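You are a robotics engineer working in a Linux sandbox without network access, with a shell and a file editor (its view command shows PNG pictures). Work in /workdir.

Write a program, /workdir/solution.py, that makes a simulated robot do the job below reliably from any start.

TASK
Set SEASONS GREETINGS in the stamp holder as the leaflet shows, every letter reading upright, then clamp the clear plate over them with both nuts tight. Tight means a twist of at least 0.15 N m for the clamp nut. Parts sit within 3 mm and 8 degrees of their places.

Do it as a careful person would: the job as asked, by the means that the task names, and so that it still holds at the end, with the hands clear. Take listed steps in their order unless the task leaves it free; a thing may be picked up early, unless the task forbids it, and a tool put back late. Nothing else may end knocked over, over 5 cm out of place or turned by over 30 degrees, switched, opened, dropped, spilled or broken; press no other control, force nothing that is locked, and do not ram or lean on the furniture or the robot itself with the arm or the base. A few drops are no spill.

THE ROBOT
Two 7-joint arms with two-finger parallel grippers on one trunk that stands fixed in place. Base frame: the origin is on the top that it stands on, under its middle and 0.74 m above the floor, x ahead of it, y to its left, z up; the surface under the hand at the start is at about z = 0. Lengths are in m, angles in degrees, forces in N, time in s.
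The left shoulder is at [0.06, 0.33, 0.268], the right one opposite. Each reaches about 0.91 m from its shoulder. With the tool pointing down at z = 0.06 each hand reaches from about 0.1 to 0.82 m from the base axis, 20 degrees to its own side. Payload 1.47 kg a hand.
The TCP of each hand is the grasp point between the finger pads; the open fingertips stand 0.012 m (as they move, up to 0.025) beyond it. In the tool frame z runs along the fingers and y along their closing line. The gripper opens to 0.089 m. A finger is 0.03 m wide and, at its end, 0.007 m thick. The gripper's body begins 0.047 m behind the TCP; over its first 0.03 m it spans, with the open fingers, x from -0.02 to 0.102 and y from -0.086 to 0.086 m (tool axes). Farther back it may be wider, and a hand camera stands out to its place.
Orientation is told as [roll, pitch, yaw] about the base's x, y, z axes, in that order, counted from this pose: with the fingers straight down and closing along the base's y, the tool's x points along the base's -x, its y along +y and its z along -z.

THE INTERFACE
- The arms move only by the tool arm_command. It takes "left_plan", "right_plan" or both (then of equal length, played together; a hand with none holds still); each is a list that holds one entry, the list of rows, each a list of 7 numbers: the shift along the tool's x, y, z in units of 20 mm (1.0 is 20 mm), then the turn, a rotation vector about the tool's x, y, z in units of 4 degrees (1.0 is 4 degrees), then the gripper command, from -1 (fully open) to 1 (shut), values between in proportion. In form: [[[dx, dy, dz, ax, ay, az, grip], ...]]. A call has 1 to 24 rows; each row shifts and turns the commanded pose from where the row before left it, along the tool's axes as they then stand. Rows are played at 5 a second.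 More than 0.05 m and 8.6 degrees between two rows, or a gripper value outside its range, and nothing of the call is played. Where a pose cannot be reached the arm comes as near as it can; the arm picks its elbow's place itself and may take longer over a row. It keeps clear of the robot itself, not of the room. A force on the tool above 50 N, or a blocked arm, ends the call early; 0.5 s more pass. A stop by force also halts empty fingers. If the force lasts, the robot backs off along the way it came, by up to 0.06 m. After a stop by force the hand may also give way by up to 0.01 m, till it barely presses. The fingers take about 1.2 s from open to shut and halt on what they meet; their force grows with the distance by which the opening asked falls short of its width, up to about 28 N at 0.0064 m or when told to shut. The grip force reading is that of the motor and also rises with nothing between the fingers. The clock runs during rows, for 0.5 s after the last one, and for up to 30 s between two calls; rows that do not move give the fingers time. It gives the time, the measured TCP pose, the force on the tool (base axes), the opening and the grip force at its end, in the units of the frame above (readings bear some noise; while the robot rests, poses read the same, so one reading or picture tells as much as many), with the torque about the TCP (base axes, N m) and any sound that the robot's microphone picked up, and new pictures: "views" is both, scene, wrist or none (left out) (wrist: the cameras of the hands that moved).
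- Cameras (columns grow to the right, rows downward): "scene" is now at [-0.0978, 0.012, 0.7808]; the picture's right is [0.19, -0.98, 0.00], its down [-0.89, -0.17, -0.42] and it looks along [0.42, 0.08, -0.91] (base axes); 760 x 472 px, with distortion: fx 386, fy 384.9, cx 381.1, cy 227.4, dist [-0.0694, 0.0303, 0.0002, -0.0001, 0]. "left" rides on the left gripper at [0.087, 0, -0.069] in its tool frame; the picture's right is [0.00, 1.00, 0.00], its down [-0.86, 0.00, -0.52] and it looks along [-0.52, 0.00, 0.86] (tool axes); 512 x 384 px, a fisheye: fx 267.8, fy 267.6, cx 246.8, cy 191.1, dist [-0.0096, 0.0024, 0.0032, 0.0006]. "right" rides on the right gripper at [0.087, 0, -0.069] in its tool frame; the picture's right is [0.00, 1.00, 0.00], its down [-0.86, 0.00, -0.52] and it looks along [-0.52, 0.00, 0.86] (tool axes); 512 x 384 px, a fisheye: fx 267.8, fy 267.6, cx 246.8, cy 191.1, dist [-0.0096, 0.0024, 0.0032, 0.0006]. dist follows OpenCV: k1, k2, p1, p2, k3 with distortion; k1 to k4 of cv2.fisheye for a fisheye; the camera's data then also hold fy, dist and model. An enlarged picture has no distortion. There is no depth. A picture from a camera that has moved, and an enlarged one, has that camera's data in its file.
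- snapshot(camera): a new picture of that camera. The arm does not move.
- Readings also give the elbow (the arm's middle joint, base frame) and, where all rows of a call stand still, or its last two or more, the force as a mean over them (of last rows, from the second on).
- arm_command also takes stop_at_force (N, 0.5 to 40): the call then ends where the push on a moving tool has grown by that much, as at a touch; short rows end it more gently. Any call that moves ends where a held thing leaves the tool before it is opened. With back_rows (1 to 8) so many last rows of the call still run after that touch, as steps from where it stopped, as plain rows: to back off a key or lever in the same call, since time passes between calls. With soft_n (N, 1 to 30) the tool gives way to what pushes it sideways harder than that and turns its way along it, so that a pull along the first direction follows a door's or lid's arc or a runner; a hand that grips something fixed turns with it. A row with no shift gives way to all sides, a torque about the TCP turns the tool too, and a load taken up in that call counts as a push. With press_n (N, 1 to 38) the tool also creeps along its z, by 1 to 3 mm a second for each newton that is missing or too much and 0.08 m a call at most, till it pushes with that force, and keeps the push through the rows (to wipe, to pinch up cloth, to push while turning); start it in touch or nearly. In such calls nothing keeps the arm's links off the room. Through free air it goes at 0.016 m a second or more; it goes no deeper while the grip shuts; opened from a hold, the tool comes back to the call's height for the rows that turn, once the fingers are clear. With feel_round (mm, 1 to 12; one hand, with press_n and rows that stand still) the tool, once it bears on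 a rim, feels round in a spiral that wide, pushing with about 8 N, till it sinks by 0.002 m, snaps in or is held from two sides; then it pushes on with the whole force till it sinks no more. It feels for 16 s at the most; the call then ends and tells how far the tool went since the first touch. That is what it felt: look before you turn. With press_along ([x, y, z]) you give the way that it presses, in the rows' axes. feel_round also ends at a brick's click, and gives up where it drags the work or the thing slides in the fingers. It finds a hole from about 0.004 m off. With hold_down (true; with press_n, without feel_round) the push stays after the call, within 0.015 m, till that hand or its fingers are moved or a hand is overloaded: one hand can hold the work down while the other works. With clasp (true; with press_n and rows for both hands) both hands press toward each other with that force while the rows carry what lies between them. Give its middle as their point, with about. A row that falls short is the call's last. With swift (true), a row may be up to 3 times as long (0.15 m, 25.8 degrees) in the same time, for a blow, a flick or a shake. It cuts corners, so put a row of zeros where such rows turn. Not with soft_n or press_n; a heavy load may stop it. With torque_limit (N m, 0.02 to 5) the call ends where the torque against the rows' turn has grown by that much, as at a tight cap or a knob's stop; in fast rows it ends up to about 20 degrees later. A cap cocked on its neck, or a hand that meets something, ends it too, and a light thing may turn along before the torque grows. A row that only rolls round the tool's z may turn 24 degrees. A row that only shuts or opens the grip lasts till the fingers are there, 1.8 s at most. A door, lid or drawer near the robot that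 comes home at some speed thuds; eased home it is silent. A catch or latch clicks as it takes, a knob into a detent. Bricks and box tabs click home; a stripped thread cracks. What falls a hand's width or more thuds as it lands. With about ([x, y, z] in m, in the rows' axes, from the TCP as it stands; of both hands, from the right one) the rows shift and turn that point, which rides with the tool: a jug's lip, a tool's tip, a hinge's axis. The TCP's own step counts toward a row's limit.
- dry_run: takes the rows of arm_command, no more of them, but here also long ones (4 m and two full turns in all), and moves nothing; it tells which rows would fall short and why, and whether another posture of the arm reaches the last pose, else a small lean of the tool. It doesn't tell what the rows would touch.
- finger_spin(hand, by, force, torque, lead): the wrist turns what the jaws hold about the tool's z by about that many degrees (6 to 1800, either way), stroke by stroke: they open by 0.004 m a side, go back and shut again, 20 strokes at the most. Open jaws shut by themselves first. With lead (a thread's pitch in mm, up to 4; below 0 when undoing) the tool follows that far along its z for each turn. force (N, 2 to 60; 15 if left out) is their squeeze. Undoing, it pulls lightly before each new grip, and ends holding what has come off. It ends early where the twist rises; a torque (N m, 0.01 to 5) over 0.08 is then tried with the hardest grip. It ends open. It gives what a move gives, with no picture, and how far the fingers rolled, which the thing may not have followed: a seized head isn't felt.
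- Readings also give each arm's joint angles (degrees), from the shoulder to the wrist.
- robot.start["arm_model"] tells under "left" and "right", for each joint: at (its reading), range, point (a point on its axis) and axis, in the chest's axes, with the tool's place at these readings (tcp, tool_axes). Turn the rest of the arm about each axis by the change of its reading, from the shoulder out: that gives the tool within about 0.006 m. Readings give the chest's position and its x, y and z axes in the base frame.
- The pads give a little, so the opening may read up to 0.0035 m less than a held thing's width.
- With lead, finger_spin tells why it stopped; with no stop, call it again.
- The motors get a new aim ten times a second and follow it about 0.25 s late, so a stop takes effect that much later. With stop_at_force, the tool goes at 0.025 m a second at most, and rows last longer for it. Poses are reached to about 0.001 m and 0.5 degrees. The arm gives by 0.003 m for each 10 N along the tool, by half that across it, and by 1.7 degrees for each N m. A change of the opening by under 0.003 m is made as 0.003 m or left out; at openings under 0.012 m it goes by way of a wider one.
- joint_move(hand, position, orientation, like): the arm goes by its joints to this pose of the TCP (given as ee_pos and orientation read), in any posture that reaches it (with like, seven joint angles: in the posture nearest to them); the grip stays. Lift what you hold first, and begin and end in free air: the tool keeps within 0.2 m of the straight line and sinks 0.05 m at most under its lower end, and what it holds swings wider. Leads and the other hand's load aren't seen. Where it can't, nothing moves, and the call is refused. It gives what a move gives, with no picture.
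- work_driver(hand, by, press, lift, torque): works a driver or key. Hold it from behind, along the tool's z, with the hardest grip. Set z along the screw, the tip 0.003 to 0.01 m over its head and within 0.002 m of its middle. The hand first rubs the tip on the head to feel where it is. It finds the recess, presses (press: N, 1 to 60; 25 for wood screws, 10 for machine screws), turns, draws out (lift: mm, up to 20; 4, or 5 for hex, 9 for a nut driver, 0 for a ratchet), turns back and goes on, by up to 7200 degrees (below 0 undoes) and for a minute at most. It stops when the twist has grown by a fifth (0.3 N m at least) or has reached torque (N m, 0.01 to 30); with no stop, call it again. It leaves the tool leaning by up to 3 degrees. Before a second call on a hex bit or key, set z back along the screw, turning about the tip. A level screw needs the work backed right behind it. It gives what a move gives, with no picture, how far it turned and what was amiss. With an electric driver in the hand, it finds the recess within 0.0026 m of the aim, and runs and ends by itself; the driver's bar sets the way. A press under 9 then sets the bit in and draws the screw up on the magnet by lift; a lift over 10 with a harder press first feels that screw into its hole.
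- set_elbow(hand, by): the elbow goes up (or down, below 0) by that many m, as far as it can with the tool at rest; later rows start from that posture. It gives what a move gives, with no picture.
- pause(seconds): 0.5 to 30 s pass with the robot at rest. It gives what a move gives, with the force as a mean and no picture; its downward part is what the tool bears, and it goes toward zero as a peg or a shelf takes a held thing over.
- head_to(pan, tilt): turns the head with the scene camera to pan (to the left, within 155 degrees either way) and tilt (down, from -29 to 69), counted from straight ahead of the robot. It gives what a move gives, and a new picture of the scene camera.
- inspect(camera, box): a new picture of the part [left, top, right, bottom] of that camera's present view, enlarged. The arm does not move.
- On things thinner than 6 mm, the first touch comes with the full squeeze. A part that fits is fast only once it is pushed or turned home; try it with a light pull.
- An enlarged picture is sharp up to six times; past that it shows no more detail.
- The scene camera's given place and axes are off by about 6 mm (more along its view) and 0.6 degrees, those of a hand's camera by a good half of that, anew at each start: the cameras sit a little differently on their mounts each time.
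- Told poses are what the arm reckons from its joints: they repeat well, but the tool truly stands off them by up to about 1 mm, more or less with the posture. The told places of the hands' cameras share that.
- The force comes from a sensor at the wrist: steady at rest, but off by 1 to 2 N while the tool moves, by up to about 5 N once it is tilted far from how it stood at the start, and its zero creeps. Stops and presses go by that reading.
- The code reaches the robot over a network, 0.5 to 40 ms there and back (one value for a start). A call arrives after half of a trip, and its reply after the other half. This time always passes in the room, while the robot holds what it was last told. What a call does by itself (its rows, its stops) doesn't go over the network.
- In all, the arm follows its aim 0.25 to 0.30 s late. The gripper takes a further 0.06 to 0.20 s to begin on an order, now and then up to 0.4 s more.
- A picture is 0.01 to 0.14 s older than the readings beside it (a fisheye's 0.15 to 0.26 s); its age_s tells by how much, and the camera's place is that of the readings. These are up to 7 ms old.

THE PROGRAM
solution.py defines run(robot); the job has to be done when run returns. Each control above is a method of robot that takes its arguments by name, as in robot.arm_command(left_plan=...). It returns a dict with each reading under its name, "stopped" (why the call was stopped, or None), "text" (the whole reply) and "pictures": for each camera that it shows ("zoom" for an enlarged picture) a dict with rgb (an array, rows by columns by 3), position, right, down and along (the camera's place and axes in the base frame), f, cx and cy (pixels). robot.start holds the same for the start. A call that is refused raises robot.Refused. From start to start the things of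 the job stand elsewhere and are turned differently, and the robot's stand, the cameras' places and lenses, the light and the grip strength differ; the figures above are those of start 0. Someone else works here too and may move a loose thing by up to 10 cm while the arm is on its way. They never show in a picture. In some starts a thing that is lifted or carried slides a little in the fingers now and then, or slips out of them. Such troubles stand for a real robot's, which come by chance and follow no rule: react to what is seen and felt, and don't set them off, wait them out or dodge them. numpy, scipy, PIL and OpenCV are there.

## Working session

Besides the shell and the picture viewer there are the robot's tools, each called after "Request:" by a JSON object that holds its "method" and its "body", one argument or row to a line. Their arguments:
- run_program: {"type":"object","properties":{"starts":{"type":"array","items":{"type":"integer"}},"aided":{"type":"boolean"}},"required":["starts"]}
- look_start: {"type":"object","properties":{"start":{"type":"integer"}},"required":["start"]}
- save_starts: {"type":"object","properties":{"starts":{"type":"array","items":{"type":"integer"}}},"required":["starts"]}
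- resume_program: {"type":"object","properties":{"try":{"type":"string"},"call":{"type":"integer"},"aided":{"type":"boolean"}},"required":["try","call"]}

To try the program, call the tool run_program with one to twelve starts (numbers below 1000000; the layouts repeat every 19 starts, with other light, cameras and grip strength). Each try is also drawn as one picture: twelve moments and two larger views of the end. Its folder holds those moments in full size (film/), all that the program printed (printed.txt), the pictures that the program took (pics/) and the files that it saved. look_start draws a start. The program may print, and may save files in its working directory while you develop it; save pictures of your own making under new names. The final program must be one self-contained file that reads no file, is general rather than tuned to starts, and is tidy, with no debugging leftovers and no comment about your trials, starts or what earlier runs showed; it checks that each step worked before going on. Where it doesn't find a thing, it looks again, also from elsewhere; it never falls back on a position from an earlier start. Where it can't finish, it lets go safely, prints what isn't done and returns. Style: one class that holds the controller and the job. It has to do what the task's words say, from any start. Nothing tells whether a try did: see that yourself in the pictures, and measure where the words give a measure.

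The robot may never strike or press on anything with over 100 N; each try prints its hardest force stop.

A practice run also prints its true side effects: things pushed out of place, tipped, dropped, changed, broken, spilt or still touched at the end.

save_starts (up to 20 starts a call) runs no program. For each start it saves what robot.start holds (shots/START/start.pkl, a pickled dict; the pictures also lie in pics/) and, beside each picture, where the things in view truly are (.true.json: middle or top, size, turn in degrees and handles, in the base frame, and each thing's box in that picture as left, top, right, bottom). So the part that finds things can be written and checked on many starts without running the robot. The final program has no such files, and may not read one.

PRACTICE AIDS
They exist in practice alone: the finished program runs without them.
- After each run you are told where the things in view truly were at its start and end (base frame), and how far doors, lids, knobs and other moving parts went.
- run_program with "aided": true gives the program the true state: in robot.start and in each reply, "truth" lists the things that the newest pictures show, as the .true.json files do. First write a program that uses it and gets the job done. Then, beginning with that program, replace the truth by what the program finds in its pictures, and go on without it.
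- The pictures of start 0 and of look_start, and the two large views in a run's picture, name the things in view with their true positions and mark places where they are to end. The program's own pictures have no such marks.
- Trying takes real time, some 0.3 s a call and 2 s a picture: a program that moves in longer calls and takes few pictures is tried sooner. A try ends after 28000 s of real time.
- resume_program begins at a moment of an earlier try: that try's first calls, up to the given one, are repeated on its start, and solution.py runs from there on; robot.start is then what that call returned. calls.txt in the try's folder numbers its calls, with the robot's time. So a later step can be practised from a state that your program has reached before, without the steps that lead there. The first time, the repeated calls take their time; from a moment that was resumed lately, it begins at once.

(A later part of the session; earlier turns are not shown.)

```bash
cd /workdir && cat src/a_head.py src/b_geometry.py src/c_things.py
```

```text
"""Set SEASONS GREETINGS in the stamp holder and clamp the clear plate over the letters.

The head camera finds the holder and the loose parts.  Every part is then measured from close by
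with a hand camera: before it is gripped, while it is held, and after it is let go.  A part that
can't go to its place as it lies is first set down upright on a free spot.

Lengths are in mm and angles in degrees.  A pose is a 4 x 4 matrix in the robot's base frame.
"""

import contextlib
import itertools
import math
from types import SimpleNamespace

import cv2
import numpy as np
from numpy.lib.stride_tricks import sliding_window_view
from scipy.optimize import least_squares
from scipy.spatial.transform import Rotation


# ------------------------------------------------------------------------------------ geometry

NO_SOLIDS = np.zeros((0, 4, 4))


def frame(position=(0, 0, 0), turn=(0, 0, 0)):
    """A pose from a position and a rotation vector."""
    pose = np.eye(4)
    pose[:3, :3] = cv2.Rodrigues(np.radians(np.asarray(turn, float)))[0]
    pose[:3, 3] = position
    return pose


def from_axes(position, axes):
    """A pose from a position in m and its three axes, as the robot tells them."""
    pose = frame(np.multiply(position, 1000))
    pose[:3, :3] = Rotation.from_matrix(np.transpose(axes)).as_matrix()
    return pose


def inverse(pose):
    return np.linalg.inv(pose)


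def moved(pose, points):
    return np.asarray(points, float) @ pose[:3, :3].T + pose[:3, 3]


def placed(pose, position):
    """The pose's axes at another position."""
    result = pose.copy()
    result[..., :3, 3] = position
    return result


def raised(pose, height):
    return frame((0, 0, height)) @ pose


def unit(vectors):
    return vectors / (np.linalg.norm(vectors, axis=-1, keepdims=True) + 1e-12)


def rotation_vector(pose):
    return np.degrees(Rotation.from_matrix(pose[..., :3, :3]).as_rotvec())


def distance(first, second):
    return np.linalg.norm(first[..., :3, 3] - second[..., :3, 3], axis=-1)


def angle(first, second):
    """The angle between the axes of two poses."""
    cosine = (np.sum(first[..., :3, :3] * second[..., :3, :3], axis=(-2, -1)) - 1) / 2
    return np.degrees(np.arccos(np.clip(cosine, -1, 1)))


def tilt(pose):
    """The angle of a pose's z from straight up."""
    return np.degrees(np.arccos(np.clip(pose[..., 2, 2], -1, 1)))


def heading(pose):
    return math.degrees(math.atan2(pose[1, 0] - pose[0, 1], pose[0, 0] + pose[1, 1]))


def levelled(pose):
    return frame(pose[:3, 3], (0, 0, heading(pose)))


def squared(pose, most):
    """The pose turned by less than that so that one of its axes stands plumb, or None."""
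    axis = pose[:3, np.argmax(np.abs(pose[2, :3]))]
    turn = np.degrees(np.cross(axis * np.sign(axis[2]), (0, 0, 1)))
    return placed(frame(turn=turn) @ pose, pose[:3, 3]) if np.linalg.norm(turn) < most else None


def between(first, second, share):
    """The pose that lies this share of the straight way from first to second."""
    turned = first @ frame(turn=share * rotation_vector(inverse(first) @ second))
    return placed(turned, (1 - share) * first[:3, 3] + share * second[:3, 3])


def leanings(step, most):
    """Turns that lean z evenly to all sides, by up to that much."""
    turns = []
    for lean in np.arange(0, most + 1, step):
        count = max(1, round(360 * math.sin(math.radians(lean)) / step))
        turns += [frame(turn=(0, 0, way * 360 / count)) @ frame(turn=(lean, 0, 0))
                  for way in range(count)]
    return turns


def boxes(*ranges):
    """Solids from their x, y and z ranges, each as the map that takes the cube from -1 to 1 to it."""
    low, high = np.asarray(ranges, float).reshape(-1, 3, 2).transpose(2, 0, 1)
    return np.array([frame((a + b) / 2) @ np.diag([*np.abs(b - a) / 2, 1])
                     for a, b in zip(low, high)])


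def octagon(x, y, radius, low, top):
    """Four boxes that together stand for an upright cylinder."""
    slab = boxes((-radius, radius, -0.414 * radius, 0.414 * radius, low, top))[0]
    return np.array([frame((x, y, 0), (0, 0, way)) @ slab for way in (0, 45, 90, 135)])


def grown(solids, margin):
    result = solids.copy()
    result[..., :3, :3] *= 1 + margin / np.linalg.norm(solids[..., :3, :3], axis=-2, keepdims=True)
    return result


def gaps(first, second):
    """How far pairs of boxes are apart along their best separating axis; below 0 they overlap."""
    edges = np.concatenate([first[:, :3, :3], second[:, :3, :3]], axis=2)
    ways = unit(edges.transpose(0, 2, 1))
    crossed = np.cross(ways[:, :3, None], ways[:, None, 3:]).reshape(-1, 9, 3)
    axes = np.concatenate([ways, unit(crossed + 1e-6 * ways[:, :1])], axis=1)
    apart = np.abs(axes @ (first - second)[:, :3, 3:])[..., 0]
    return (apart - np.abs(axes @ edges).sum(axis=2)).max(axis=1)


def clearance(groups, fixed, most):
    """For each group of boxes, its least gap to the fixed boxes, counted up to a limit."""
    halves = np.linalg.norm(fixed[:, :3, :3], axis=1)
    radii = np.linalg.norm(groups[..., :3, :3], axis=(-2, -1))
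    result = np.full(len(groups), float(most))
    for solid, half in zip(fixed, halves):
        outside = np.abs((groups[..., :3, 3] - solid[:3, 3]) @ (solid[:3, :3] / half)) - half
        group, member = np.nonzero(np.linalg.norm(np.maximum(outside, 0), axis=2) - radii < most)
        if len(group):
            near = groups[group, member]
            np.minimum.at(result, group, gaps(near, np.broadcast_to(solid, near.shape)))
    return result


def hidden(points, eye, solids):
    """Which of the points does one of the boxes hide from the eye?"""
    if not len(solids):
        return np.zeros(len(points), bool)
    to_cube = inverse(solids)
    start = to_cube[:, :3, :3] @ points.T + to_cube[:, :3, 3:]
    ray = to_cube[:, :3, :3] @ (eye - points).T + 1e-12
    near, far = (-1 - start) / ray, (1 - start) / ray
    enters, leaves = np.minimum(near, far).max(axis=1), np.maximum(near, far).min(axis=1)
    return ((enters < leaves) & (leaves > 0) & (enters < 1)).any(axis=0)


# -------------------------------------------------------------------------------------- shapes
# A shape is a table of edge samples and the boxes that may hide them.  Each row holds a point, the
# edge's direction, the normals of the two faces that meet there, the radius that it is rounded
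# by, and 1 if it shows only as an outline.

def edge_rows(start, end, spacing, first=(0, 0, 1), second=(0, 0, 1), radius=0.0, smooth=0):
    start, end = np.asarray(start, float), np.asarray(end, float)
    count = max(1, round(np.linalg.norm(end - start) / spacing))
    shares = (np.arange(count)[:, None] + 1.0) / (count + 1)
    rest = [*unit(end - start), *first, *second, radius, smooth]
    return np.hstack([start + shares * (end - start), np.tile(rest, (count, 1))])


def loop_edges(corners, height, spacing):
    """A closed line that is drawn on a level face."""
    corners = [(x, y, height) for x, y in corners]
    return np.vstack([edge_rows(a, b, spacing) for a, b in zip(corners, corners[1:] + corners[:1])])


def square_edges(x, y, half_x, half_y, height, spacing):
    corners = [(x + i * half_x, y + j * half_y) for i, j in ((-1, -1), (1, -1), (1, 1), (-1, 1))]
    return loop_edges(corners, height, spacing)


def box_edges(solid, spacing, radius=0.0, smooth=0):
    inner = np.diag(solid)[:3] - radius
    axes, rows = np.eye(3), []
    for along, i, j in itertools.product(range(3), (-1, 1), (-1, 1)):
        first, second = i * axes[(along + 1) % 3], j * axes[(along + 2) % 3]
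        centre, reach = solid[:3, 3] + (first + second) * inner, axes[along] * inner
        rows.append(edge_rows(centre - reach, centre + reach, spacing, first, second, radius, smooth))
    return np.vstack(rows)


def ring_edges(centre, radius, count, facing=1, rim=False):
    """A circle on a face that looks up (1) or down (-1); a rim also borders a cylinder's side."""
    rows = []
    for turn in np.arange(count) * 2 * np.pi / count:
        out = np.array([math.cos(turn), math.sin(turn), 0])
        rows.append([*(centre + radius * out), -out[1], out[0], 0, 0, 0, facing,
                     *(out if rim else (0, 0, facing)), 0, 0])
    return np.array(rows)


def side_edges(foot, radius, height, spacing, count=36):
    """The outline of an upright cylinder."""
    step, rows = np.pi / count, []
    for turn in np.arange(count) * 2 * step:
        first, out, second = (np.array([math.cos(t), math.sin(t), 0])
                              for t in (turn - step, turn, turn + step))
        start = np.asarray(foot) + radius * out
        rows.append(edge_rows(start, start + (0, 0, height), spacing, first, second, smooth=1))
    return np.vstack(rows)


def seen_edges(shape, pose, eye):
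    """The points and directions, in the shape's frame, of the edges that show from an eye."""
    edges, solids = shape
    eye = (eye - pose[:3, 3]) @ pose[:3, :3]
    sight = unit(eye - edges[:, :3])
    first, second = (np.sum(edges[:, k:k + 3] * sight, axis=1) > 0 for k in (6, 9))
    shown = (first != second) | (first & (edges[:, 13] == 0))
    edges, sight, outline = edges[shown], sight[shown], (first != second)[shown]
    corner = unit(edges[:, 6:9] + edges[:, 9:12])
    across = unit(np.cross(edges[:, 3:6], sight))
    across *= np.sign(np.sum(across * corner, axis=1))[:, None]
    points = edges[:, :3] + edges[:, 12:13] * np.where(outline[:, None], across, corner)
    shown = ~hidden(points, eye, solids)
    return points[shown], edges[shown, 3:6]


# ---------------------------------------------------------------------------------- the things

# The letters' outlines in tenths of a mm, to the right and up from the middle of a peg's face.
OUTLINES = {
    "A": "-13,51 -49,-51 -29,-51 -19,-25 19,-25 29,-51 49,-51 13,51; 0,35 14,-9 -14,-9",
    "E": "-40,51 -40,-51 43,-51 43,-35 -19,-35 -19,-8 36,-8 36,8 -19,8 -19,35 40,35 40,51",
    "G": "20,51 -7,53 -22,48 -39,36 -49,10 -49,-9 -38,-36 -20,-50 -3,-53 21,-52 51,-35 51,2 7,2 "
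         "7,-13 32,-13 32,-29 9,-37 -7,-36 -25,-19 -28,-5 -27,13 -14,32 11,36 30,21 49,27 37,44",
    "I": "-11,51 -11,-51 11,-51 11,51",
    "N": "-43,51 -43,-51 -24,-51 -24,27 18,-51 43,-51 43,51 24,51 24,-27 -18,51",
    "O": "0,53 -22,49 -41,35 -51,10 -51,-10 -41,-35 -22,-49 0,-53 22,-49 41,-35 51,-10 51,10 41,35 "
         "22,49; -9,36 9,36 25,23 30,0 25,-23 9,-36 -9,-36 -25,-23 -30,0 -25,23",
    "R": "-44,51 -44,-51 -23,-51 -23,-12 3,-12 27,-51 50,-51 23,-8 35,-2 44,12 44,29 33,46 17,51; "
         "-23,35 8,35 22,28 23,14 10,4 -23,4",
    "S": "-24,49 -40,34 -41,20 -33,4 -23,-1 18,-12 23,-20 22,-30 13,-36 -7,-37 -18,-33 -26,-23 "
         "-45,-26 -33,-46 -13,-53 12,-53 33,-46 43,-29 43,-15 39,-6 24,5 -15,16 -20,21 -20,29 "
         "-11,37 4,38 16,33 21,24 40,27 34,43 15,52 -7,53",
    "T": "-43,51 -43,35 -11,35 -11,-51 11,-51 11,35 43,35 43,51",
}
GLYPHS = {letter: [np.array([pair.split(",") for pair in loop.split()], float)[:, ::-1] * (0.1012, -0.1012)
                   for loop in text.split(";")] for letter, text in OUTLINES.items()}

# The jig's frame lies on the table under the holder's middle, with x away from the robot.
MAT_TOP, RACK_TOP, HOLDER_TOP = 10.0, 27.0, 32.0
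PEG_SEAT, PLATE_SEAT, NUT_SEAT = 40.0, 53.0, 61.0
SOCKETS = [(letter, x, 10 * (len(word) - 1) - 20 * index)
           for word, x in (("SEASONS", 21), ("GREETINGS", -21)) for index, letter in enumerate(word)]
ROW_ENDS = np.array([[(x, side * (y + beyond), HOLDER_TOP) for x, y in ((21, 60), (-21, 80)) for side in (1, -1)]
                     for beyond in (0, 20)])
STUDS, STUD_TOP = (110, -110), 62.0
PITCH = 1.0
FULL_TWIST, TEST_TWIST = 0.26, 0.17     # N m: what a nut is tightened with, and what it then has to withstand
PLATE_REST = (-110, 0, 22)
RACK_HOLES = [(x, side * y) for x in (-45, 10, 65) for y in (177, 225, 273) for side in (1, -1)][:-2]
RACK_SPOTS = [(x, side * y, RACK_TOP) for x in (-17.5, 37.5) for y in (201, 249) for side in (1, -1)]
MAT_SPOTS = [(x, y, MAT_TOP) for x in range(-135, 100, 10) for y in range(-295, 296, 10)]
FLOORS = boxes(
    (-700, 400, -700, 900, -50, 0),                                         # table
    (-160, 120, -320, 320, 0, MAT_TOP),                                     # mat
    (-42, 42, -129, 129, 0, HOLDER_TOP),                                    # holder
    *[(-58, 78, side * 161, side * 288, 0, RACK_TOP) for side in (1, -1)])  # racks
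RAILS = boxes(*[(-136, -84, side * 75, side * 83, 0, 17) for side in (1, -1)])
CORNER_STOPS = boxes(*[(i * 18, i * 42, j * 105, j * 129, MAT_TOP, 23) for i in (1, -1) for j in (1, -1)])
JIG_SOLIDS = np.vstack([FLOORS, RAILS, boxes(*[(-3, 3, y - 3, y + 3, 0, STUD_TOP) for y in STUDS])])
ROOM_SOLIDS = boxes(
    (350, 400, -700, 900, 0, 1200),                                         # back wall
    (-700, 400, -640, -590, 0, 1200),                                       # right wall
    (30, 350, 500, 900, 0, 120))                                            # tub
HOLDER_SHAPE = (np.vstack([square_edges(x, y, 5.75, 5.75, HOLDER_TOP - 0.9, 4) for _, x, y in SOCKETS]
                          + [square_edges(0, 0, 37, 124, HOLDER_TOP, 6)]), ())

# The leaflet's frame lies in the middle of its lower edge, with z out of the page and x up it.
LEAFLET_LEAN = frame(turn=(0, -58, 0))
LEAFLET_SOLIDS = boxes((-30, 300, -215, 215, -170, 0))
LEAFLET_SHAPE = (square_edges(150, 0, 150, 214, 0, 8), ())

# A peg's frame lies in the middle of its head, with z out of the letter and x up the letter.
# A nut's frame lies in the middle of its knurl, with z away from its collar.
# The plate's frame lies in the middle of its upper face.
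PEG_SOLIDS = boxes((-8.04, 8.04, -8.04, 8.04, -7.8, 8.04), (-5.5, 5.5, -5.5, 5.5, -25, -7),
                   (-4.7, 4.7, -4.7, 4.7, -27, -24))
PEG_SHAPE = (np.vstack([box_edges(solid, 2, radius) for solid, radius in zip(PEG_SOLIDS, (0.6, 0.3, 0.1))]),
             grown(PEG_SOLIDS, -0.35))
LETTER_SHAPES = {letter: (np.vstack([PEG_SHAPE[0]] + [loop_edges(loop, 8.04, 1.5) for loop in loops]),
                          PEG_SHAPE[1]) for letter, loops in GLYPHS.items()}
NUT_SOLIDS = boxes((-12.4, 12.4, -5, 5, -5, 5), (-5, 5, -12.4, 12.4, -5, 5), (-9.5, 9.5, -9.5, 9.5, -5, 5),
                   (-6.5, 6.5, -6.5, 6.5, -8, -5))
NUT_SHAPE = (np.vstack([ring_edges((0, 0, 5), 11.8, 36, 1, True), ring_edges((0, 0, 5), 3.3, 14),
                        ring_edges((0, 0, -5), 11.8, 36, -1, True), ring_edges((0, 0, -8), 3.3, 14, -1),
                        ring_edges((0, 0, -8), 8, 24, -1, True), side_edges((0, 0, -4), 12.3, 8, 2)]),
             octagon(0, 0, 10.5, -4.6, 4.6))
PLATE_SOLIDS = boxes((-8.85, 8.85, -54.9, 54.9, 0.2, 21.6), (-31, 31, -124, 124, -5, 0))
HANDLE_SHAPE = (box_edges(PLATE_SOLIDS[0], 3, 2.5, smooth=1), grown(PLATE_SOLIDS[:1], -1.2))
PLATE_SHAPE = (np.vstack([HANDLE_SHAPE[0], square_edges(0, 0, 30.7, 124.2, -0.5, 8)]
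                         + [ring_edges((0, y, -0.5), 3.8, 24) for y in STUDS]), HANDLE_SHAPE[1])


# ------------------------------------------------------------------------------------ the grip

HANDS = ("left", "right")
FINGERTIP, FINGER_HALF, WIDEST = 24.5, 15.0, 89.0
TOOL_DOWN = frame(turn=(0, 180, 0))
HAND_CAMERA = frame((87, 0, -69), (0, -31.2, 0)) @ frame(turn=(0, 0, 90))
PARKED = {"left": frame((300, 380, 440), (0, 0, 180)) @ TOOL_DOWN,
          "right": frame((300, -350, 440), (0, 0, 180)) @ TOOL_DOWN}
STILL = (0, 0, 0, 0, 0, 0)
PLAY = 10           # how much wider than a part the fingers open
STANDOFF = 45       # how far the hand stays back to look at a part
TRUNK_SOLIDS = np.vstack([
    boxes((-58, 58, -58, 58, 0, 65), (-95, 78, -32, 32, 70, 115), (-95, 20, -40, 40, 0, 800)),    # mast
    *[octagon(60, y, radius, 0, top) for y in (330, -330) for radius, top in ((66, 14), (52, 215))]])  # columns
SHOULDER_SOLIDS = boxes(*[(-60, 120, side * 185, side * 395, 215, 380) for side in (1, -1)])
BODY_SOLIDS = np.vstack([TRUNK_SOLIDS, SHOULDER_SOLIDS])
# Till the room is known, a wall is taken to stand close beside the parked right arm.
UNSEEN_ROOM = boxes((-700, 900, -900, 900, -50, 0), (-700, 900, -900, -480, 0, 1200))


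def gripper_solids(width, play=0):
    """The fingers as they open by the play, their links, the body and the camera, in the tool's frame."""
    inner = (width + play) / 2
    fingers = [(-half, half, side * width / 2, side * (inner + thickness), back, front) for side in (1, -1)
               for half, thickness, back, front in ((15.5, 7, -16, FINGERTIP), (12, 13, -30, 17))]
    return boxes(*fingers, (-15, 15, -inner - 56, inner + 56, -75, -20), (-26, 26, -58, 58, -80, -44),
                 (-43, 43, -58, 58, -190, -75), (-62, -30, -30, 30, -126, -78),
                 (30, 114, -20, 20, -190, -62))


def grip_table(faces, leans, shifts, depths, avoided=NO_SOLIDS):
    """Ways to hold a part: the tool's pose on it, its width, and how well the pads cover it.

    Each face pair is told by a pose between them with y across, its distance, and its half sizes.
    The fingers keep out of the avoided boxes.
    """
    rows = []
    ticks = np.array([(x, 0, z) for x in np.linspace(-0.9, 0.9, 7) for z in np.linspace(-0.9, 0.9, 7)])
    spots = np.array(list(itertools.product(shifts, depths)), float)
    offsets = np.array([frame((shift, 0, depth - FINGERTIP)) for shift, depth in spots])
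    for family, ((middle, width, half), lean) in enumerate(itertools.product(faces, leans)):
        turn = frame(turn=(0, lean, 0)) @ TOOL_DOWN
        face, tools = moved(inverse(turn), ticks * half), middle @ turn @ offsets
        rooms = clearance(tools[:, None] @ gripper_solids(width), avoided, 1)
        for (shift, depth), tool, room in zip(spots, tools, rooms):
            covered = np.mean((np.abs(face[:, 0] - shift) < FINGER_HALF - 1) & (face[:, 2] < depth - 0.5))
            if covered > 0.3 and room > 0:
                rows.append((tool, width, covered - 0.01 * abs(shift) - 0.015 * max(depth - 4, 0), family))
    return SimpleNamespace(**dict(zip(("poses", "widths", "holds", "families"), map(np.array, zip(*rows)))))


ALL_ROUND = np.arange(-180, 180, 7.5)
HEAD_FACES = [(frame(turn=(0, 0, way)), 16.0, (8, 0, 8)) for way in (0, 90, 180, 270)]
STEM_FACES = [(frame((0, 0, -20), (0, 0, way)), 11.0, (5.5, 0, 7)) for way in (0, 90, 180, 270)]
END_FACES = [(frame((0, 0, -9.5), (way, 0, 0)), 35.0, (5, 0, 5)) for way in (90, -90)]
PEG_SPOTS = (-12, -9, -6, 0, 6, 9, 12), (0.5, 2, 4, 6, 9)
NUT_FACES = [(frame(turn=(0, 0, way)), 24.5, (5, 0, 5)) for way in range(0, 360, 15)]
FLAT_FACES = [(frame((0, 0, -1.5), (way, 0, 0)), 13.0, (7, 0, 7)) for way in (90, -90)]
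NUT_SPOTS = (-12.5, -11, -8, -4, 0, 4, 8, 11, 12.5), (1, 2, 3.5, 5.5)
HANDLE_FACES = [(frame(turn=(0, 0, way)) @ frame((0, 0, 11)), 18.0, (14, 0, 10)) for way in (90, 270)]
OVER_PLATE = raised(PLATE_SOLIDS[1:], 2.7)

# What is known of each kind of part:
#   foot        the height of its frame when it stands upright
#   lying       poses from which it comes to lie on its side or upside down
#   turns       the turns about its z that leave its body the same
#   entry       how far it sinks into its place
#   caught      how high over its seat it is when its place surely holds it
#   leeway      the shift and turn within which it counts as being in its place
#   push        the force in N that it is lowered with
#   marks       points that a close picture of it has to show
#   inside      points that have its own colour from any side
#   seats       where the jig may hold it
#   lookout     where, counted from over its place, it is best seen in the fingers
#   grips       all ways to hold it; fine_grips are those that are good for setting it in its place
KINDS = {
    "peg": SimpleNamespace(
        solids=PEG_SOLIDS, shape=PEG_SHAPE, foot=27.0, turns=range(0, 360, 90),
        lying=[frame((9, 0, 8), (0, 90, 0)), frame((0, 0, 8), (0, 180, 0))],
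        entry=HOLDER_TOP + 27 - PEG_SEAT, caught=14.0, leeway=(2.5, 8), push=7,
        marks=[(0, 0, -9)], lookout=(0, 0, 0),
        inside=np.array(list(itertools.product((-3, 3), (-3, 3), (-4, -9, -14, -18, -22)))),
        seats=[(x, y, PEG_SEAT) for _, x, y in SOCKETS] + [(x, y, 41) for x, y in RACK_HOLES],
        grips=grip_table(HEAD_FACES + STEM_FACES + END_FACES, ALL_ROUND, *PEG_SPOTS,
                         boxes((-7.7, 7.7, -7.7, 7.7, -9.5, 7.7))),
        fine_grips=grip_table(HEAD_FACES, (-15, -7.5, 0, 7.5, 15), *PEG_SPOTS)),
    "nut": SimpleNamespace(
        solids=NUT_SOLIDS, shape=NUT_SHAPE, foot=8.0, turns=range(0, 360, 15),
        lying=[frame((5, 0, 12.4), (0, 90, 0)), frame((5, 0, 13.3), (0, 105, 0)), frame((0, 0, 5), (0, 180, 0))],
        entry=STUD_TOP + 8 - NUT_SEAT, caught=7.6, leeway=(10, 20), push=3,
        marks=[(0, 0, 0)], lookout=(0, 0, 0),
        inside=ring_edges((0, 0, 0), 9, 20)[:, :3],
        seats=[(0, y, NUT_SEAT) for y in STUDS],
        grips=grip_table(NUT_FACES + FLAT_FACES, ALL_ROUND, *NUT_SPOTS),
        fine_grips=grip_table(NUT_FACES, (0,), (0,), (3, 5.5))),
    "plate": SimpleNamespace(
        solids=PLATE_SOLIDS, shape=PLATE_SHAPE,
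        entry=STUD_TOP + 5 - PLATE_SEAT, caught=9.0, leeway=(3.5, 8), push=7,
        marks=[(0, 90, 0), (0, -90, 0)], lookout=(-70, 0, 0),
        inside=np.array(list(itertools.product((-4, 4), range(-48, 49, 6), (12,)))),
        grips=grip_table(HANDLE_FACES, np.arange(-45, 46, 7.5), (0,), (-3, 0, 3, 6.5), OVER_PLATE),
        fine_grips=grip_table([(pose @ frame((-15, 0, 0)), *rest) for pose, *rest in HANDLE_FACES],
                              (0, 7.5, 15), (0,), (3, 6.5), OVER_PLATE)),
}


def new_part(kind, pose, letter=None):
    return SimpleNamespace(kind=kind, pose=pose, letter=letter, fixed=False)


def shape_of(part):
    return LETTER_SHAPES.get(part.letter, KINDS[part.kind].shape)


def middle_of(part):
    return moved(part.pose, KINDS[part.kind].marks).mean(axis=0)


def solids_of(part):
    return part.pose @ KINDS[part.kind].solids


def opaque_solids(kind):
    return PLATE_SOLIDS[:1] if kind == "plate" else KINDS[kind].solids[:3]


def corners_of(solids):
    cube = np.array([(*corner, 1) for corner in itertools.product((-1, 1), repeat=3)])
    return (cube @ solids.transpose(0, 2, 1))[..., :3]


# Where the parts belong in the jig's frame, in the leaflet's order.
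LETTER_PLACES = [new_part("peg", frame((x, y, PEG_SEAT)), letter) for letter, x, y in SOCKETS]
PLATE_PLACE = new_part("plate", frame((0, 0, PLATE_SEAT)))
NUT_PLACES = [new_part("nut", frame((0, y, NUT_SEAT))) for y in STUDS]
PLACES = [*LETTER_PLACES, PLATE_PLACE, *NUT_PLACES]


def right_turns(place):
    """The turns about z that leave a part looking the same."""
    if place.kind == "nut":
        return range(0, 360, 15)
    return (0, 180) if place.letter in (None, "I", "N", "O") else (0,)


def floor_under(jig, points):
    """The height of the table, mat, holder or rack under each point."""
    local = moved(inverse(jig), points)[..., None, :2]
    inside = np.all(np.abs(local - FLOORS[:, :2, 3]) < FLOORS[:, (0, 1), (0, 1)], axis=-1)
    return np.max(inside * (FLOORS[:, 2, 2] + FLOORS[:, 2, 3]), axis=-1)
```

```bash
cd /workdir && cat src/f_robot.py src/g_survey.py
```

```text
# ------------------------------------------------------------------------------------- the job

ATTEMPTS = 20


class Mishap(Exception):
    """A step did not work out."""


class NoWay(Mishap):
    """A hand can't get to a pose."""


class StampJob:
    """Drives the robot and does the job."""

    def __init__(self, robot):
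        self.robot = robot
        self.reading = dict(robot.start)
        self.lenses = robot.start["pictures"]
        self.arms = {hand: arm_geometry(robot.start["arm_model"][hand], robot.start) for hand in HANDS}
        self.aims = {hand: self.tool(hand) for hand in HANDS}
        self.openings = {hand: self.width(hand) for hand in HANDS}
        self.mounts = dict.fromkeys(self.lenses, np.eye(4))
        self.jig = self.leaflet = None
        self.parts = []
        self.held = None
        self.prepared = self.clamped = self.stalled = False
        self.failed_grips = []
        self.doubted_points = []
        self.lying_spots = []

    # ---- readings

    def call(self, control, **arguments):
        try:
            reply = getattr(self.robot, control)(**arguments)
        except self.robot.Refused as refusal:
            raise Mishap(f"{control} was refused: {refusal}") from None
        self.reading.update(reply)
        return reply

    def tool(self, hand):
        pose = frame(np.multiply(self.reading[hand + "_ee_pos"], 1000))
        pose[:3, :3] = Rotation.from_euler("xyz", self.reading[hand + "_orientation"], degrees=True).as_matrix()
        return pose @ TOOL_DOWN

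    def joints(self, hand):
        return np.array(self.reading[hand + "_joint angles"])

    def width(self, hand):
        return 1000 * self.reading[hand + "_gripper_width"]

    def is_near(self, hand, pose, most=10):
        return distance(self.tool(hand), pose) <= most and angle(self.tool(hand), pose) <= most

    # ---- what is in the way

    def furniture(self):
        if self.leaflet is None:
            return np.vstack([TRUNK_SOLIDS, UNSEEN_ROOM])
        return np.vstack([TRUNK_SOLIDS, self.jig @ JIG_SOLIDS, self.jig @ ROOM_SOLIDS,
                          self.leaflet @ LEAFLET_SOLIDS])

    def obstacles(self, apart_from=None):
        return np.vstack([self.furniture()] + [solids_of(part) for part in self.parts if part is not apart_from])

    def carried(self, hand):
        """The gripper and what it holds, in the tool's frame."""
        solids = gripper_solids(self.width(hand))
        if self.held is not None and self.held.hand == hand:
            solids = np.vstack([solids, inverse(self.held.grip) @ KINDS[self.held.part.kind].solids])
        return solids

    # ---- moves

    def play(self, hand, rows, **options):
        """Play rows of shifts and turns; tells whether they ran to their end."""
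        grip = float(np.clip(1 - 2 * self.openings[hand] / WIDEST, -1, 1))
        rows = [[*(np.asarray(row, float) / (20, 20, 20, 4, 4, 4)).tolist(), grip] for row in rows]
        return all(not self.call("arm_command", **{hand + "_plan": [rows[start:start + 24]]}, **options)["stopped"]
                   for start in range(0, len(rows), 24))

    def glide(self, hand, target, step=15, **options):
        """Go straight to a pose and come to rest; tells whether the hand got there."""
        way = inverse(placed(self.tool(hand), self.aims[hand][:3, 3])) @ target
        count = max(1, math.ceil(np.linalg.norm(way[:3, 3]) / step), math.ceil(angle(way, np.eye(4)) / 5))
        turn = rotation_vector(way) / count
        rows = [np.r_[way[:3, 3] @ frame(turn=done * turn)[:3, :3] / count, turn] for done in range(count)]
        free = self.play(hand, rows + [STILL], **options)
        self.aims[hand] = target if free and distance(self.tool(hand), target) < 1.5 else self.tool(hand)
        return free and distance(self.tool(hand), target) < 4 and angle(self.tool(hand), target) < 4

    def rise(self, hand, height):
        """Go straight up, as far as the trunk leaves room."""
        tool, steps = self.tool(hand), np.arange(0, height + 1, 5)
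        room = clearance(np.array([raised(tool, step) @ self.carried(hand) for step in steps]), BODY_SOLIDS, 15)
        self.glide(hand, raised(tool, steps[np.logical_and.accumulate(room > room[0] - 2)][-1]))

    def spin(self, hand, by, **options):
        """Turn the nut between the fingers down its stud; gives how far they rolled till the twist rose."""
        reply = self.call("finger_spin", hand=hand, by=float(by), force=15, lead=PITCH, **options)
        self.aims[hand], self.openings[hand] = self.tool(hand), self.width(hand)
        if reply["stopped"] and not any(word in reply["stopped"] for word in ("twist", "too hard")):
            raise Mishap(f"a nut could not be turned: {reply['stopped']}")
        return reply["fingers rolled"]

    def set_fingers(self, hand, opening):
        self.openings[hand] = opening
        self.play(hand, [STILL])

    def swing(self, hand, pose, like):
        """Go to a pose by the joints; tells whether the robot took the order."""
        orientation = Rotation.from_matrix((pose @ TOOL_DOWN)[:3, :3]).as_euler("xyz", degrees=True)
        try:
            stopped = self.call("joint_move", hand=hand, position=(pose[:3, 3] / 1000).tolist(),
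                                orientation=orientation.tolist(), like=like.tolist())["stopped"]
        except Mishap:
            return False
        self.aims[hand] = self.tool(hand) if stopped else pose
        if stopped:
            raise Mishap(f"the {hand} hand was stopped on its way")
        return True

    def travel(self, hand, target):
        """Go to a pose on the first of several routes that is free."""
        arm, other = self.arms[hand], other_hand(hand)
        obstacles = np.vstack([self.obstacles(self.held and self.held.part),
                               arm_solids(self.arms[other], self.joints(other)[None], self.carried(other))[0]])
        refusals = 0
        for margin, route in itertools.product((32, 14, 8), routes(self.tool(hand), target, PARKED[hand])):
            angles, slack = solve(arm, np.array(route))
            stops = [self.joints(hand), *angles]
            if slack.min() > 0 and path_is_free(arm, stops, self.carried(hand), obstacles, margin):
                if all(self.swing(hand, pose, like) for pose, like in zip(route, angles)):
                    return
                refusals += 1
                if refusals == 5:
                    break
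        raise NoWay(f"the {hand} hand has no free way")

    def park(self, hand):
        if not self.is_near(hand, PARKED[hand]):
            self.travel(hand, PARKED[hand])

    def reach(self, hand, target, descent=0):
        """Park the other hand and bring this one to rest at a pose, at last straight down by the descent."""
        self.park(other_hand(hand))
        if not self.is_near(hand, target):
            self.travel(hand, raised(target, descent))
        if not self.glide(hand, target):
            raise Mishap(f"the {hand} hand was stopped on its way")

    # ---- pictures

    def look(self, camera, points, half, apart_from=None):
        """An enlarged view that shows this much to each side of a point, or of several."""
        lens = self.lenses[camera]
        pose = (self.tool(camera) @ HAND_CAMERA if camera in HANDS else camera_pose(lens)) @ self.mounts[camera]
        sides = np.array([(1, 0, 0), (-1, 0, 0), (0, 1, 0), (0, -1, 0)]) * (1, 1 if camera in HANDS else 0.62, 0)
        local = (moved(inverse(pose), points).reshape(-1, 1, 3) + half * sides).reshape(-1, 3)
        off_axis = np.hypot(local[:, 0], local[:, 1]) + 1e-9
        spread = np.arctan2(off_axis, local[:, 2]) / off_axis if camera in HANDS else 1 / local[:, 2]
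        pixels = local[:, :2] * spread[:, None] * lens["f"] + (lens["cx"], lens["cy"])
        size = np.array(lens["rgb"].shape[1::-1])
        box = np.r_[np.clip(pixels.min(axis=0), 0, size - 30), np.clip(pixels.max(axis=0), 30, size)]
        picture = self.call("inspect", camera=camera, box=np.round(box).astype(int).tolist())["pictures"]["zoom"]
        blockers = [NO_SOLIDS]
        if camera in HANDS:
            blockers += [self.tool(camera) @ grown(gripper_solids(self.width(camera))[:4], 0.3)]
        if self.prepared:
            blockers += [grown(self.jig @ FLOORS[1:], -3), grown(self.leaflet @ LEAFLET_SOLIDS, -3)]
            blockers += [solids_of(part) for part in self.parts if part.kind == "peg" and part is not apart_from]
        return SimpleNamespace(image=picture["rgb"].astype(np.float32), pose=pose, jig=self.jig,
                               f=picture["f"], centre=np.array([picture["cx"], picture["cy"]]),
                               blockers=np.vstack(blockers))

    # ---- getting to know the table

    def prepare(self):
        """Find the holder and the leaflet, and use the holder to calibrate the cameras."""
        for hand in HANDS:
            self.unfold(hand)
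        for pan, down in ((0, 62), (15, 55), (-15, 55), (0, 69)):
            self.lenses = {**self.lenses, **self.call("head_to", pan=pan, tilt=down)["pictures"]}
            wide = self.look("scene", np.array([370, 0, 0]), 400)
            seen = find_holder(wide, brown_bars(wide, HOLDER_TOP, 248))
            if seen is not None:
                break
        else:
            raise Mishap("the holder is not in sight")
        self.jig = levelled(placed(seen, along_sight(wide, seen[:3, 3], 0)))
        self.note_leaflet(wide)
        self.mounts = dict.fromkeys(self.lenses, np.eye(4))
        self.jig = self.calibrate_hand("left")
        second = self.calibrate_hand("right")
        if distance(self.jig, second) > 3:
            raise Mishap("the hands' cameras do not agree on where the holder is")
        self.jig = between(self.jig, second, 0.5)
        self.park_both()
        view = self.look("scene", moved(self.jig, (0, 0, HOLDER_TOP)), 190)
        seen = find_holder(view, [self.jig])
        if seen is None:
            raise Mishap("the head camera has lost the holder")
        mount, _ = calibrate([view], HOLDER_SHAPE, [seen], self.jig, (5, 5, 8, 0.6, 0.6, 0.6), (0.01,) * 6)
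        self.mounts["scene"] = self.mounts["scene"] @ mount
        self.note_leaflet(self.look("scene", np.array([370, 0, 0]), 400))
        self.prepared = True

    def unfold(self, hand):
        """Park a hand from any posture; from a cramped one, the robot's own care for its body has to do."""
        try:
            self.park(hand)
        except NoWay:
            if not self.swing(hand, PARKED[hand], solve(self.arms[hand], PARKED[hand][None])[0][0]):
                raise

    def park_both(self):
        for hand in sorted(HANDS, key=lambda hand: self.tool(hand)[2, 3]):
            self.park(hand)

    def note_leaflet(self, view):
        self.leaflet = find_leaflet(view, self.jig)
        if self.leaflet is None:
            raise Mishap("the leaflet is not in sight")

    def calibrate_hand(self, hand):
        """Find how a hand's camera sits on it; gives the jig's pose as that hand sees it."""
        self.set_fingers(hand, 16 + PLAY)
        views, seen = [], []
        for yaw, shift in itertools.product((90, -90), (-70, 20)):
            self.reach(hand, self.jig @ frame((0, 0, 170), (0, 0, yaw)) @ TOOL_DOWN @ frame((shift, 0, 0)))
            views.append(self.look(hand, moved(self.jig, (0, 0, HOLDER_TOP)), 125))
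            seen.append(find_holder(views[-1], [self.jig]))
        if any(pose is None for pose in seen):
            raise Mishap(f"the {hand} camera does not show the holder")
        mount, jig = calibrate(views, HOLDER_SHAPE, seen, self.jig, (5, 5, 5, 0.6, 0.6, 0.6),
                               (20, 20, 0.01, 0.01, 0.01, 3))
        self.mounts[hand] = self.mounts[hand] @ mount
        return jig

    def missing(self, kind):
        return sum(place.kind == kind for place in PLACES) - sum(part.kind == kind for part in self.parts)

    def occupant(self, place):
        """The part that sits in a place the right way, or None; a nut may be anywhere on its stud."""
        goal = self.jig @ place.pose
        turns = (0, 180) if place.letter == "S" else right_turns(place)
        shift, turn = KINDS[place.kind].leeway
        for part in self.parts:
            if ((part.kind, part.letter) == (place.kind, place.letter) and distance(part.pose, goal) < shift
                    and min(angle(part.pose, pose) for pose in turned_about(goal, turns)) < turn):
                return part
        return None

    def note(self, view, part):
        """Add a part that a view shows, unless it is known already."""
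        if part.kind != "plate":
            part.pose = rested(view, part, 60)
        rivals = [other for other in self.parts if other.kind == part.kind]
        if self.missing(part.kind) and all(distance(part.pose, other.pose) > 11 for other in rivals):
            self.parts.append(part)

    def doubt(self, pose):
        return 0.1 * sum(np.linalg.norm(pose[:2, 3] - point[:2]) < 20 for point in self.doubted_points)

    def note_parts(self, views):
        """Add the parts that these views show clearly; gives the likely ones that they show less well."""
        found = [(support - self.doubt(part.pose), view, part) for view in views
                 for finder in (find_standing_pegs, find_nuts, find_plates) for support, part in finder(view)]
        for support, view, part in sorted(found, key=lambda entry: -entry[0]):
            if support > 0.5:
                self.note(view, part)
        tried, corners = [], None
        while self.missing("peg") and len(tried) < 30:
            if corners is None:
                known = [part.pose @ opaque_solids(part.kind) for part in self.parts]
                known = grown(np.vstack(known + [self.jig @ RAILS, self.jig @ CORNER_STOPS]), 1)
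                corners = sorted(((strength, index, point, rest) for index, rest in
                                  enumerate(without(view, known) for view in views)
                                  for strength, point in wooden_corners(rest)), key=lambda entry: entry[0])
            if not corners:
                break
            _, index, point, rest = corners.pop()
            if not any(index == other and np.linalg.norm(point - spot) < 8 for other, spot in tried):
                tried.append((index, point))
                pose, support = find_fallen_peg(rest, point)
                found.append((support - self.doubt(pose), rest, new_part("peg", pose)))
                if found[-1][0] > 0.8:
                    self.note(*found[-1][1:])
                    corners = None
        return found

    def batches_of_views(self):
        """Views of the mat, of the table round it and, if the job has stalled, into the head's blind spots."""
        rows, columns = (130, 315, 500), (-320, 0, 320)
        for xs, ys in ((rows, columns), ((0, 680), columns), (rows, (-570, 600))):
            yield [self.look("scene", np.array([x, y, MAT_TOP]), 190) for x in xs for y in ys]
        for hand, side in zip(HANDS, (1, -1)) if self.stalled else ():
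            views = []
            for x, y, yaw in ((230, 60, 180), (290, 230, 180), (300, 380, 180), (420, 270, 0), (420, 90, 0)):
                tool = frame((x, side * y, 210), (0, 0, yaw + side * 20)) @ TOOL_DOWN
                try:
                    self.reach(hand, tool)
                except Mishap:
                    continue
                views.append(self.look(hand, moved(tool, (-60, 0, 190)), 130))
            yield views

    def survey(self):
        """Find the loose parts, looking farther afield while some are missing."""
        self.parts = [part for part in self.parts if part.fixed]
        self.park_both()
        found = []
        for views in self.batches_of_views():
            found += self.note_parts(views)
            if not any(map(self.missing, KINDS)):
                break
        if all(map(self.occupant, LETTER_PLACES)):
            # The head camera can't tell the plate from the holder under it: a hand has to look there.
            on_holder = raised(self.jig @ PLATE_PLACE.pose, 5)
            found.append((0.45 - self.doubt(on_holder), None, new_part("plate", on_holder)))
        for support, view, part in sorted(found, key=lambda entry: -entry[0]):
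            if support > 0.6 or (self.stalled and support + self.doubt(part.pose) > 0.35):
                self.note(view, part)
        self.stalled = True
```

```bash
cd /workdir && cat src/h_plan.py src/j_job.py
```

```text
    # ---- planning

    def free_spots(self, part, shunned):
        """Some roomy spots on the mat and the racks, well apart from one another and from the shunned boxes."""
        obstacles = self.obstacles(part)
        tops = corners_of(obstacles)[..., 2].max(axis=1)
        chosen = []
        for points, count in ((MAT_SPOTS, 8), (RACK_SPOTS, 4)):
            spots = np.array([self.jig @ frame(point) for point in points])
            standing = (spots @ boxes((-8, 8, -8, 8, 0, 35)))[:, None]
            room = clearance(standing, obstacles[tops > spots[0, 2, 3] + 1], 32)
            nearest = np.min([np.linalg.norm(spots[:, :2, 3] - arm.points[0, :2], axis=1)
                              for arm in self.arms.values()], axis=0)
            merit = room - 0.01 * distance(spots, part.pose) - 0.3 * np.maximum(280 - nearest, 0)
            merit[(room < 14) | (clearance(standing, shunned, 60) < 60)] = -np.inf
            for _ in range(count):
                if np.isfinite(merit.max()):
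                    chosen.append(spots[np.argmax(merit)])
                    merit[distance(spots, chosen[-1]) < 65] = -np.inf
        return chosen

    def plan(self, part, goals, table):
        """The best hand, grip and goal to take a part to one of some poses, or None."""
        if not goals:
            return None
        obstacles, goals = self.obstacles(part), np.array(goals)
        picks = part.pose @ table.poses
        merit = table.holds + grip_merit(picks, table.widths, obstacles)
        merit += 0.2 * np.any([angle(picks, self.tool(hand)) < 12 for hand in HANDS], axis=0)
        grips, goals = promising_pairs(table, merit, goals, floor_under(self.jig, goals[:, :3, 3]))
        puts = goals @ table.poses[grips]
        merit = merit[grips] + grip_merit(puts, table.widths[grips], obstacles)
        best, found = -np.inf, None
        order = np.argsort(-merit)[:np.isfinite(merit).sum()]
        for start in range(0, len(order), 250):
            batch = order[start:start + 250]
            for hand in HANDS:
                total = merit[batch] + self.arm_merit(hand, picks[grips[batch]], puts[batch], obstacles)
                if total.max() > best:
                    best, index = total.max(), batch[np.argmax(total)]
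                    found = SimpleNamespace(part=part, hand=hand, grip=table.poses[grips[index]],
                                            width=table.widths[grips[index]], goal=goals[index], place=None)
            if found is not None:
                break
        return found

    def arm_merit(self, hand, picks, puts, obstacles):
        """How well an arm gets to these pairs of tool poses."""
        arm, other = self.arms[hand], self.arms[other_hand(hand)]
        parked = arm_solids(other, solve(other, PARKED[other_hand(hand)][None])[0], gripper_solids(40))[0]
        back = frame((0, 0, -STANDOFF))
        angles, slack = solve(arm, np.vstack([picks @ back, picks, raised(puts, 60), puts]))
        room = arm_room(arm, angles, gripper_solids(0)[-3:], np.vstack([obstacles, parked]), 5).min(axis=0)
        ease = clearance(arm_solids(arm, angles, NO_SOLIDS)[:, 3:], BODY_SOLIDS, 25)
        slack, room, ease = (values.reshape(4, -1).min(axis=0) for values in (slack, room, ease))
        stops = [np.tile(self.joints(hand), (len(picks), 1)), *angles.reshape(4, -1, 7)]
        turns = np.abs(np.diff(stops, axis=0)).max(axis=2)
        ends = np.array([picks, puts])
        stretch = np.maximum(np.linalg.norm(ends[..., :2, 3] - arm.points[0, :2], axis=-1) - 500, 0).sum(axis=0)
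        failures = sum(((distance(ends, pose) < 25) & (angle(ends, pose) < 20)).any(axis=0)
                       for name, pose in self.failed_grips if name == hand)
        merit = (0.005 * np.minimum(slack, 25) + 0.008 * ease - 0.0005 * turns.sum(axis=0) - 0.002 * stretch
                 - 0.3 * failures)
        possible = (slack > 5) & (room > 3) & (turns[1] < 40) & (turns[3] < 40) & (failures < 2)
        return np.where(possible, merit, -np.inf)

    def plan_aside(self, part, shunned=NO_SOLIDS):
        """A plan that sets a part down on a free spot, upright if it can be done.

        Else a nut is let go at a slant from which it settles flat, or the part is laid down another way.
        """
        kind = KINDS[part.kind]
        if part.kind == "plate":
            rails = self.jig @ frame(PLATE_REST)
            free = clearance(raised(rails, 3) @ kind.solids[None], self.obstacles(part), 2)[0] > 1
            return self.plan(part, turned_about(rails, (0, 180)) if free else [], kind.grips)
        spots = [pose for spot in self.free_spots(part, shunned) for pose in turned_about(spot, range(0, 360, 30))]
        if not spots:
            return None
        plan = self.plan(part, [raised(spot, kind.foot) for spot in spots], kind.grips)
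        if plan is None and part.kind == "nut":
            slanting = [pose for spot in spots[:48]
                        for pose in turned_about(spot @ frame((0, 0, 11), (0, 30, 0)), kind.turns)]
            plan = self.plan(part, slanting, kind.grips)
        for skew, lying in itertools.product((0, 12, -12, 20, -20), kind.lying):
            plan = plan or self.plan(part, self.lying_goals(part, spots, lying), skewed(part, skew))
        return plan

    def lying_goals(self, part, spots, lying):
        """New ways to lay a part on its side, where a slanting hand has most room to take it and stand it up."""
        kind, obstacles = KINDS[part.kind], self.obstacles(part)
        spots = [spot for spot in spots if all(distance(spot, used) > 30 for used in self.lying_spots)] or spots
        slanting = [frame(tip, (0, lean, 0)) @ frame((0, 0, FINGERTIP), (0, 0, turn)) @ TOOL_DOWN
                    for turn in (0, 180) for tip, lean in (((9, 0, 16), 40), ((-2, 0, 14), 53))]
        tools = np.array([spot @ tool for spot in spots for tool in slanting])
        merit = grip_merit(tools, np.full(len(tools), kind.fine_grips.widths[0]), obstacles)
        merit += np.max([self.arm_merit(hand, tools, tools, obstacles) for hand in HANDS], axis=0)
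        merit = np.maximum(merit, -3).reshape(-1, 2, 2).sum(axis=2).max(axis=1)
        best = np.argsort(-merit)[:min(np.sum(merit > merit.max() - 1), 40)]
        return [pose for index in best for pose in turned_about(spots[index] @ lying, kind.turns)]

    def fitting(self, place):
        """The loose parts that fit a place or may fit it, the easiest first."""
        parts = [part for part in self.parts
                 if not part.fixed and part.kind == place.kind and part.letter in (place.letter, None)]
        return sorted(parts, key=lambda part: (part.letter is None, tilt(part.pose) > 8,
                                               min(distance(part.pose, self.tool(hand)) for hand in HANDS)))

    def plan_for(self, place):
        """The next move that brings a fitting part nearer to a place."""
        goals = turned_about(self.jig @ place.pose, right_turns(place))
        loose, fitting = [part for part in self.parts if not part.fixed], self.fitting(place)
        needed = goals[0] @ KINDS[place.kind].solids
        for part in loose:
            if part.kind != "plate" and clearance(solids_of(part)[None], needed, 2)[0] < 2:
                return self.plan_aside(part, needed)
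        for part in fitting:
            plan = self.plan(part, goals, KINDS[part.kind].fine_grips)
            if plan is not None:
                plan.place = place
            if plan := plan or self.plan_aside(part):
                return plan
        for part in fitting:
            needed = solids_of(part)
            if part.kind == "plate":
                needed = np.vstack([needed, self.jig @ frame(PLATE_REST) @ PLATE_SOLIDS])
            rooms = clearance(np.array([solids_of(other)[:2] for other in loose]), needed, 45)
            for room, other in sorted(zip(rooms, loose), key=lambda entry: entry[0]):
                if other is not part and room < 45 and (plan := self.plan_aside(other, needed)):
                    return plan
        return None
    # ---- the steps of the job

    def fix(self, place):
        """Note a place as filled.  It tells its part's pose better than a picture does."""
        part = self.occupant(place)
        poses = turned_about(self.jig @ place.pose, (180, *right_turns(place)))
        part.pose, part.fixed = min(poses, key=lambda pose: angle(pose, part.pose)), True

    def fill(self, place):
        """Bring a fitting part into a place, by as many moves as it takes."""
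        measured = []
        for _ in range(16):
            if self.occupant(place) is not None:
                self.fix(place)
                return
            plan = self.plan_for(place)
            if plan is None:
                unseen = [part for part in self.fitting(place) if not any(part is other for other in measured)]
                if not unseen:
                    break
                self.examine(unseen[0])
                measured.append(unseen[0])
                continue
            looks = sum(part is plan.part for part in measured)
            if not (looks and self.is_near(plan.hand, plan.part.pose @ plan.grip @ frame((0, 0, -STANDOFF)), 20)):
                with contextlib.suppress(NoWay), self.trying(plan.hand, plan.part.pose @ plan.grip):
                    self.stand_over(plan)
                    if looks < 3:
                        self.measure(plan.hand, plan.part)
                    measured.append(plan.part)
                continue
            measured.clear()
            self.pick(plan)
            self.put(plan)
        self.failed_grips.clear()
        raise Mishap(f"no {place.letter or place.kind} could be brought to its place")

    def check_letters(self):
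        """Read all letters in the holder once more, from close by where the head camera leaves a doubt."""
        self.park_both()
        view = self.look("scene", moved(self.jig, (0, 0, PEG_SEAT)), 130)
        for place in LETTER_PLACES:
            part = self.occupant(place)
            letter, pose, score = read_letter(view, raised(part.pose, 8), LETTERS_SQUARE, 8)
            if letter == part.letter and score > 0.75 and (letter in "INOS" or angle(pose, part.pose) < 45):
                continue
            part.fixed = False
            self.examine(part)
            if self.occupant(place) is None:
                raise Mishap(f"the {place.letter} is no longer in its place")
            self.fix(place)

    def tighten(self, place):
        """Try a nut with the test twist, then turn it on; tells whether it was tight already."""
        nut = self.occupant(place)
        plan = self.plan(nut, [nut.pose], KINDS["nut"].fine_grips)
        if plan is None:
            self.failed_grips.clear()
            raise Mishap("a nut can't be reached")
        with self.trying(plan.hand, nut.pose @ plan.grip):
            self.stand_over(plan)
            nut.fixed = False
            self.measure(plan.hand, nut)
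            if self.occupant(place) is None:
                raise Mishap("a nut is not on its stud")
            nut.pose, nut.fixed = levelled(nut.pose), True
            self.approach(plan)
        gap = nut.pose[2, 3] - NUT_SEAT
        rolled = self.spin(plan.hand, 90, torque=TEST_TWIST)
        was_tight = gap < 2.5 and rolled < 45 and "torque asked for" in (self.reading["stopped"] or "")
        self.spin(plan.hand, 180 + np.clip(gap - 1, 0, 4) * 360 / PITCH, torque=FULL_TWIST)
        self.let_go(plan.hand, plan.width)
        return was_tight

    def clamp(self):
        """Tighten the nuts by turns, so that the plate stays level, till both are found tight."""
        before = False
        for place in NUT_PLACES * 10:
            was_tight = self.tighten(place)
            if before and was_tight:
                self.clamped = True
                return
            before = was_tight

    def work(self):
        """Do whatever is left of the job."""
        if not self.prepared:
            self.prepare()
        self.survey()
        if self.occupant(PLATE_PLACE) is None:
            for place in LETTER_PLACES:
                self.fill(place)
            self.check_letters()
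        for place in (PLATE_PLACE, *NUT_PLACES):
            self.fill(place)
        if not self.clamped:
            self.clamp()
        self.park_both()

    def put_back(self):
        """Lower the held part to where it was taken from or, with no way there, straight down."""
        hand, origin = self.held.hand, self.held.origin
        try:
            if distance(self.tool(hand), origin) > 10:
                self.rise(hand, 40)
                self.reach(hand, raised(origin, 25), 30)
        except Mishap:
            origin = raised(self.tool(hand), -self.tool(hand)[2, 3])
        self.glide(hand, origin, step=2, stop_at_force=4)

    def recover(self):
        """Put back what is held and draw the fingers out of the work."""
        with contextlib.suppress(Mishap):
            if self.holds():
                self.put_back()
        with contextlib.suppress(Mishap):
            if self.held is not None:
                self.let_go(self.held.hand, self.held.width)
            for hand in HANDS:
                if self.tool(hand)[2, 3] < 110:
                    self.glide(hand, self.tool(hand) @ frame((0, 0, -STANDOFF)))

    def undone(self):
        steps = [f"set the {place.letter or place.kind}" for place in PLACES
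                 if not self.prepared or self.occupant(place) is None]
        if not self.clamped:
            steps.append("tighten the nuts")
        return steps + [f"draw the {hand} hand back" for hand in HANDS if not self.is_near(hand, PARKED[hand])]

    def run(self):
        for _ in range(ATTEMPTS):
            try:
                self.work()
                break
            except (Mishap, ValueError, cv2.error) as mishap:
                print("Trouble:", mishap)
                self.recover()
        steps = self.undone()
        print("Not done: " + ", ".join(steps) if steps else "The letters are set and the plate is clamped.")


def run(robot):
    StampJob(robot).run()
```

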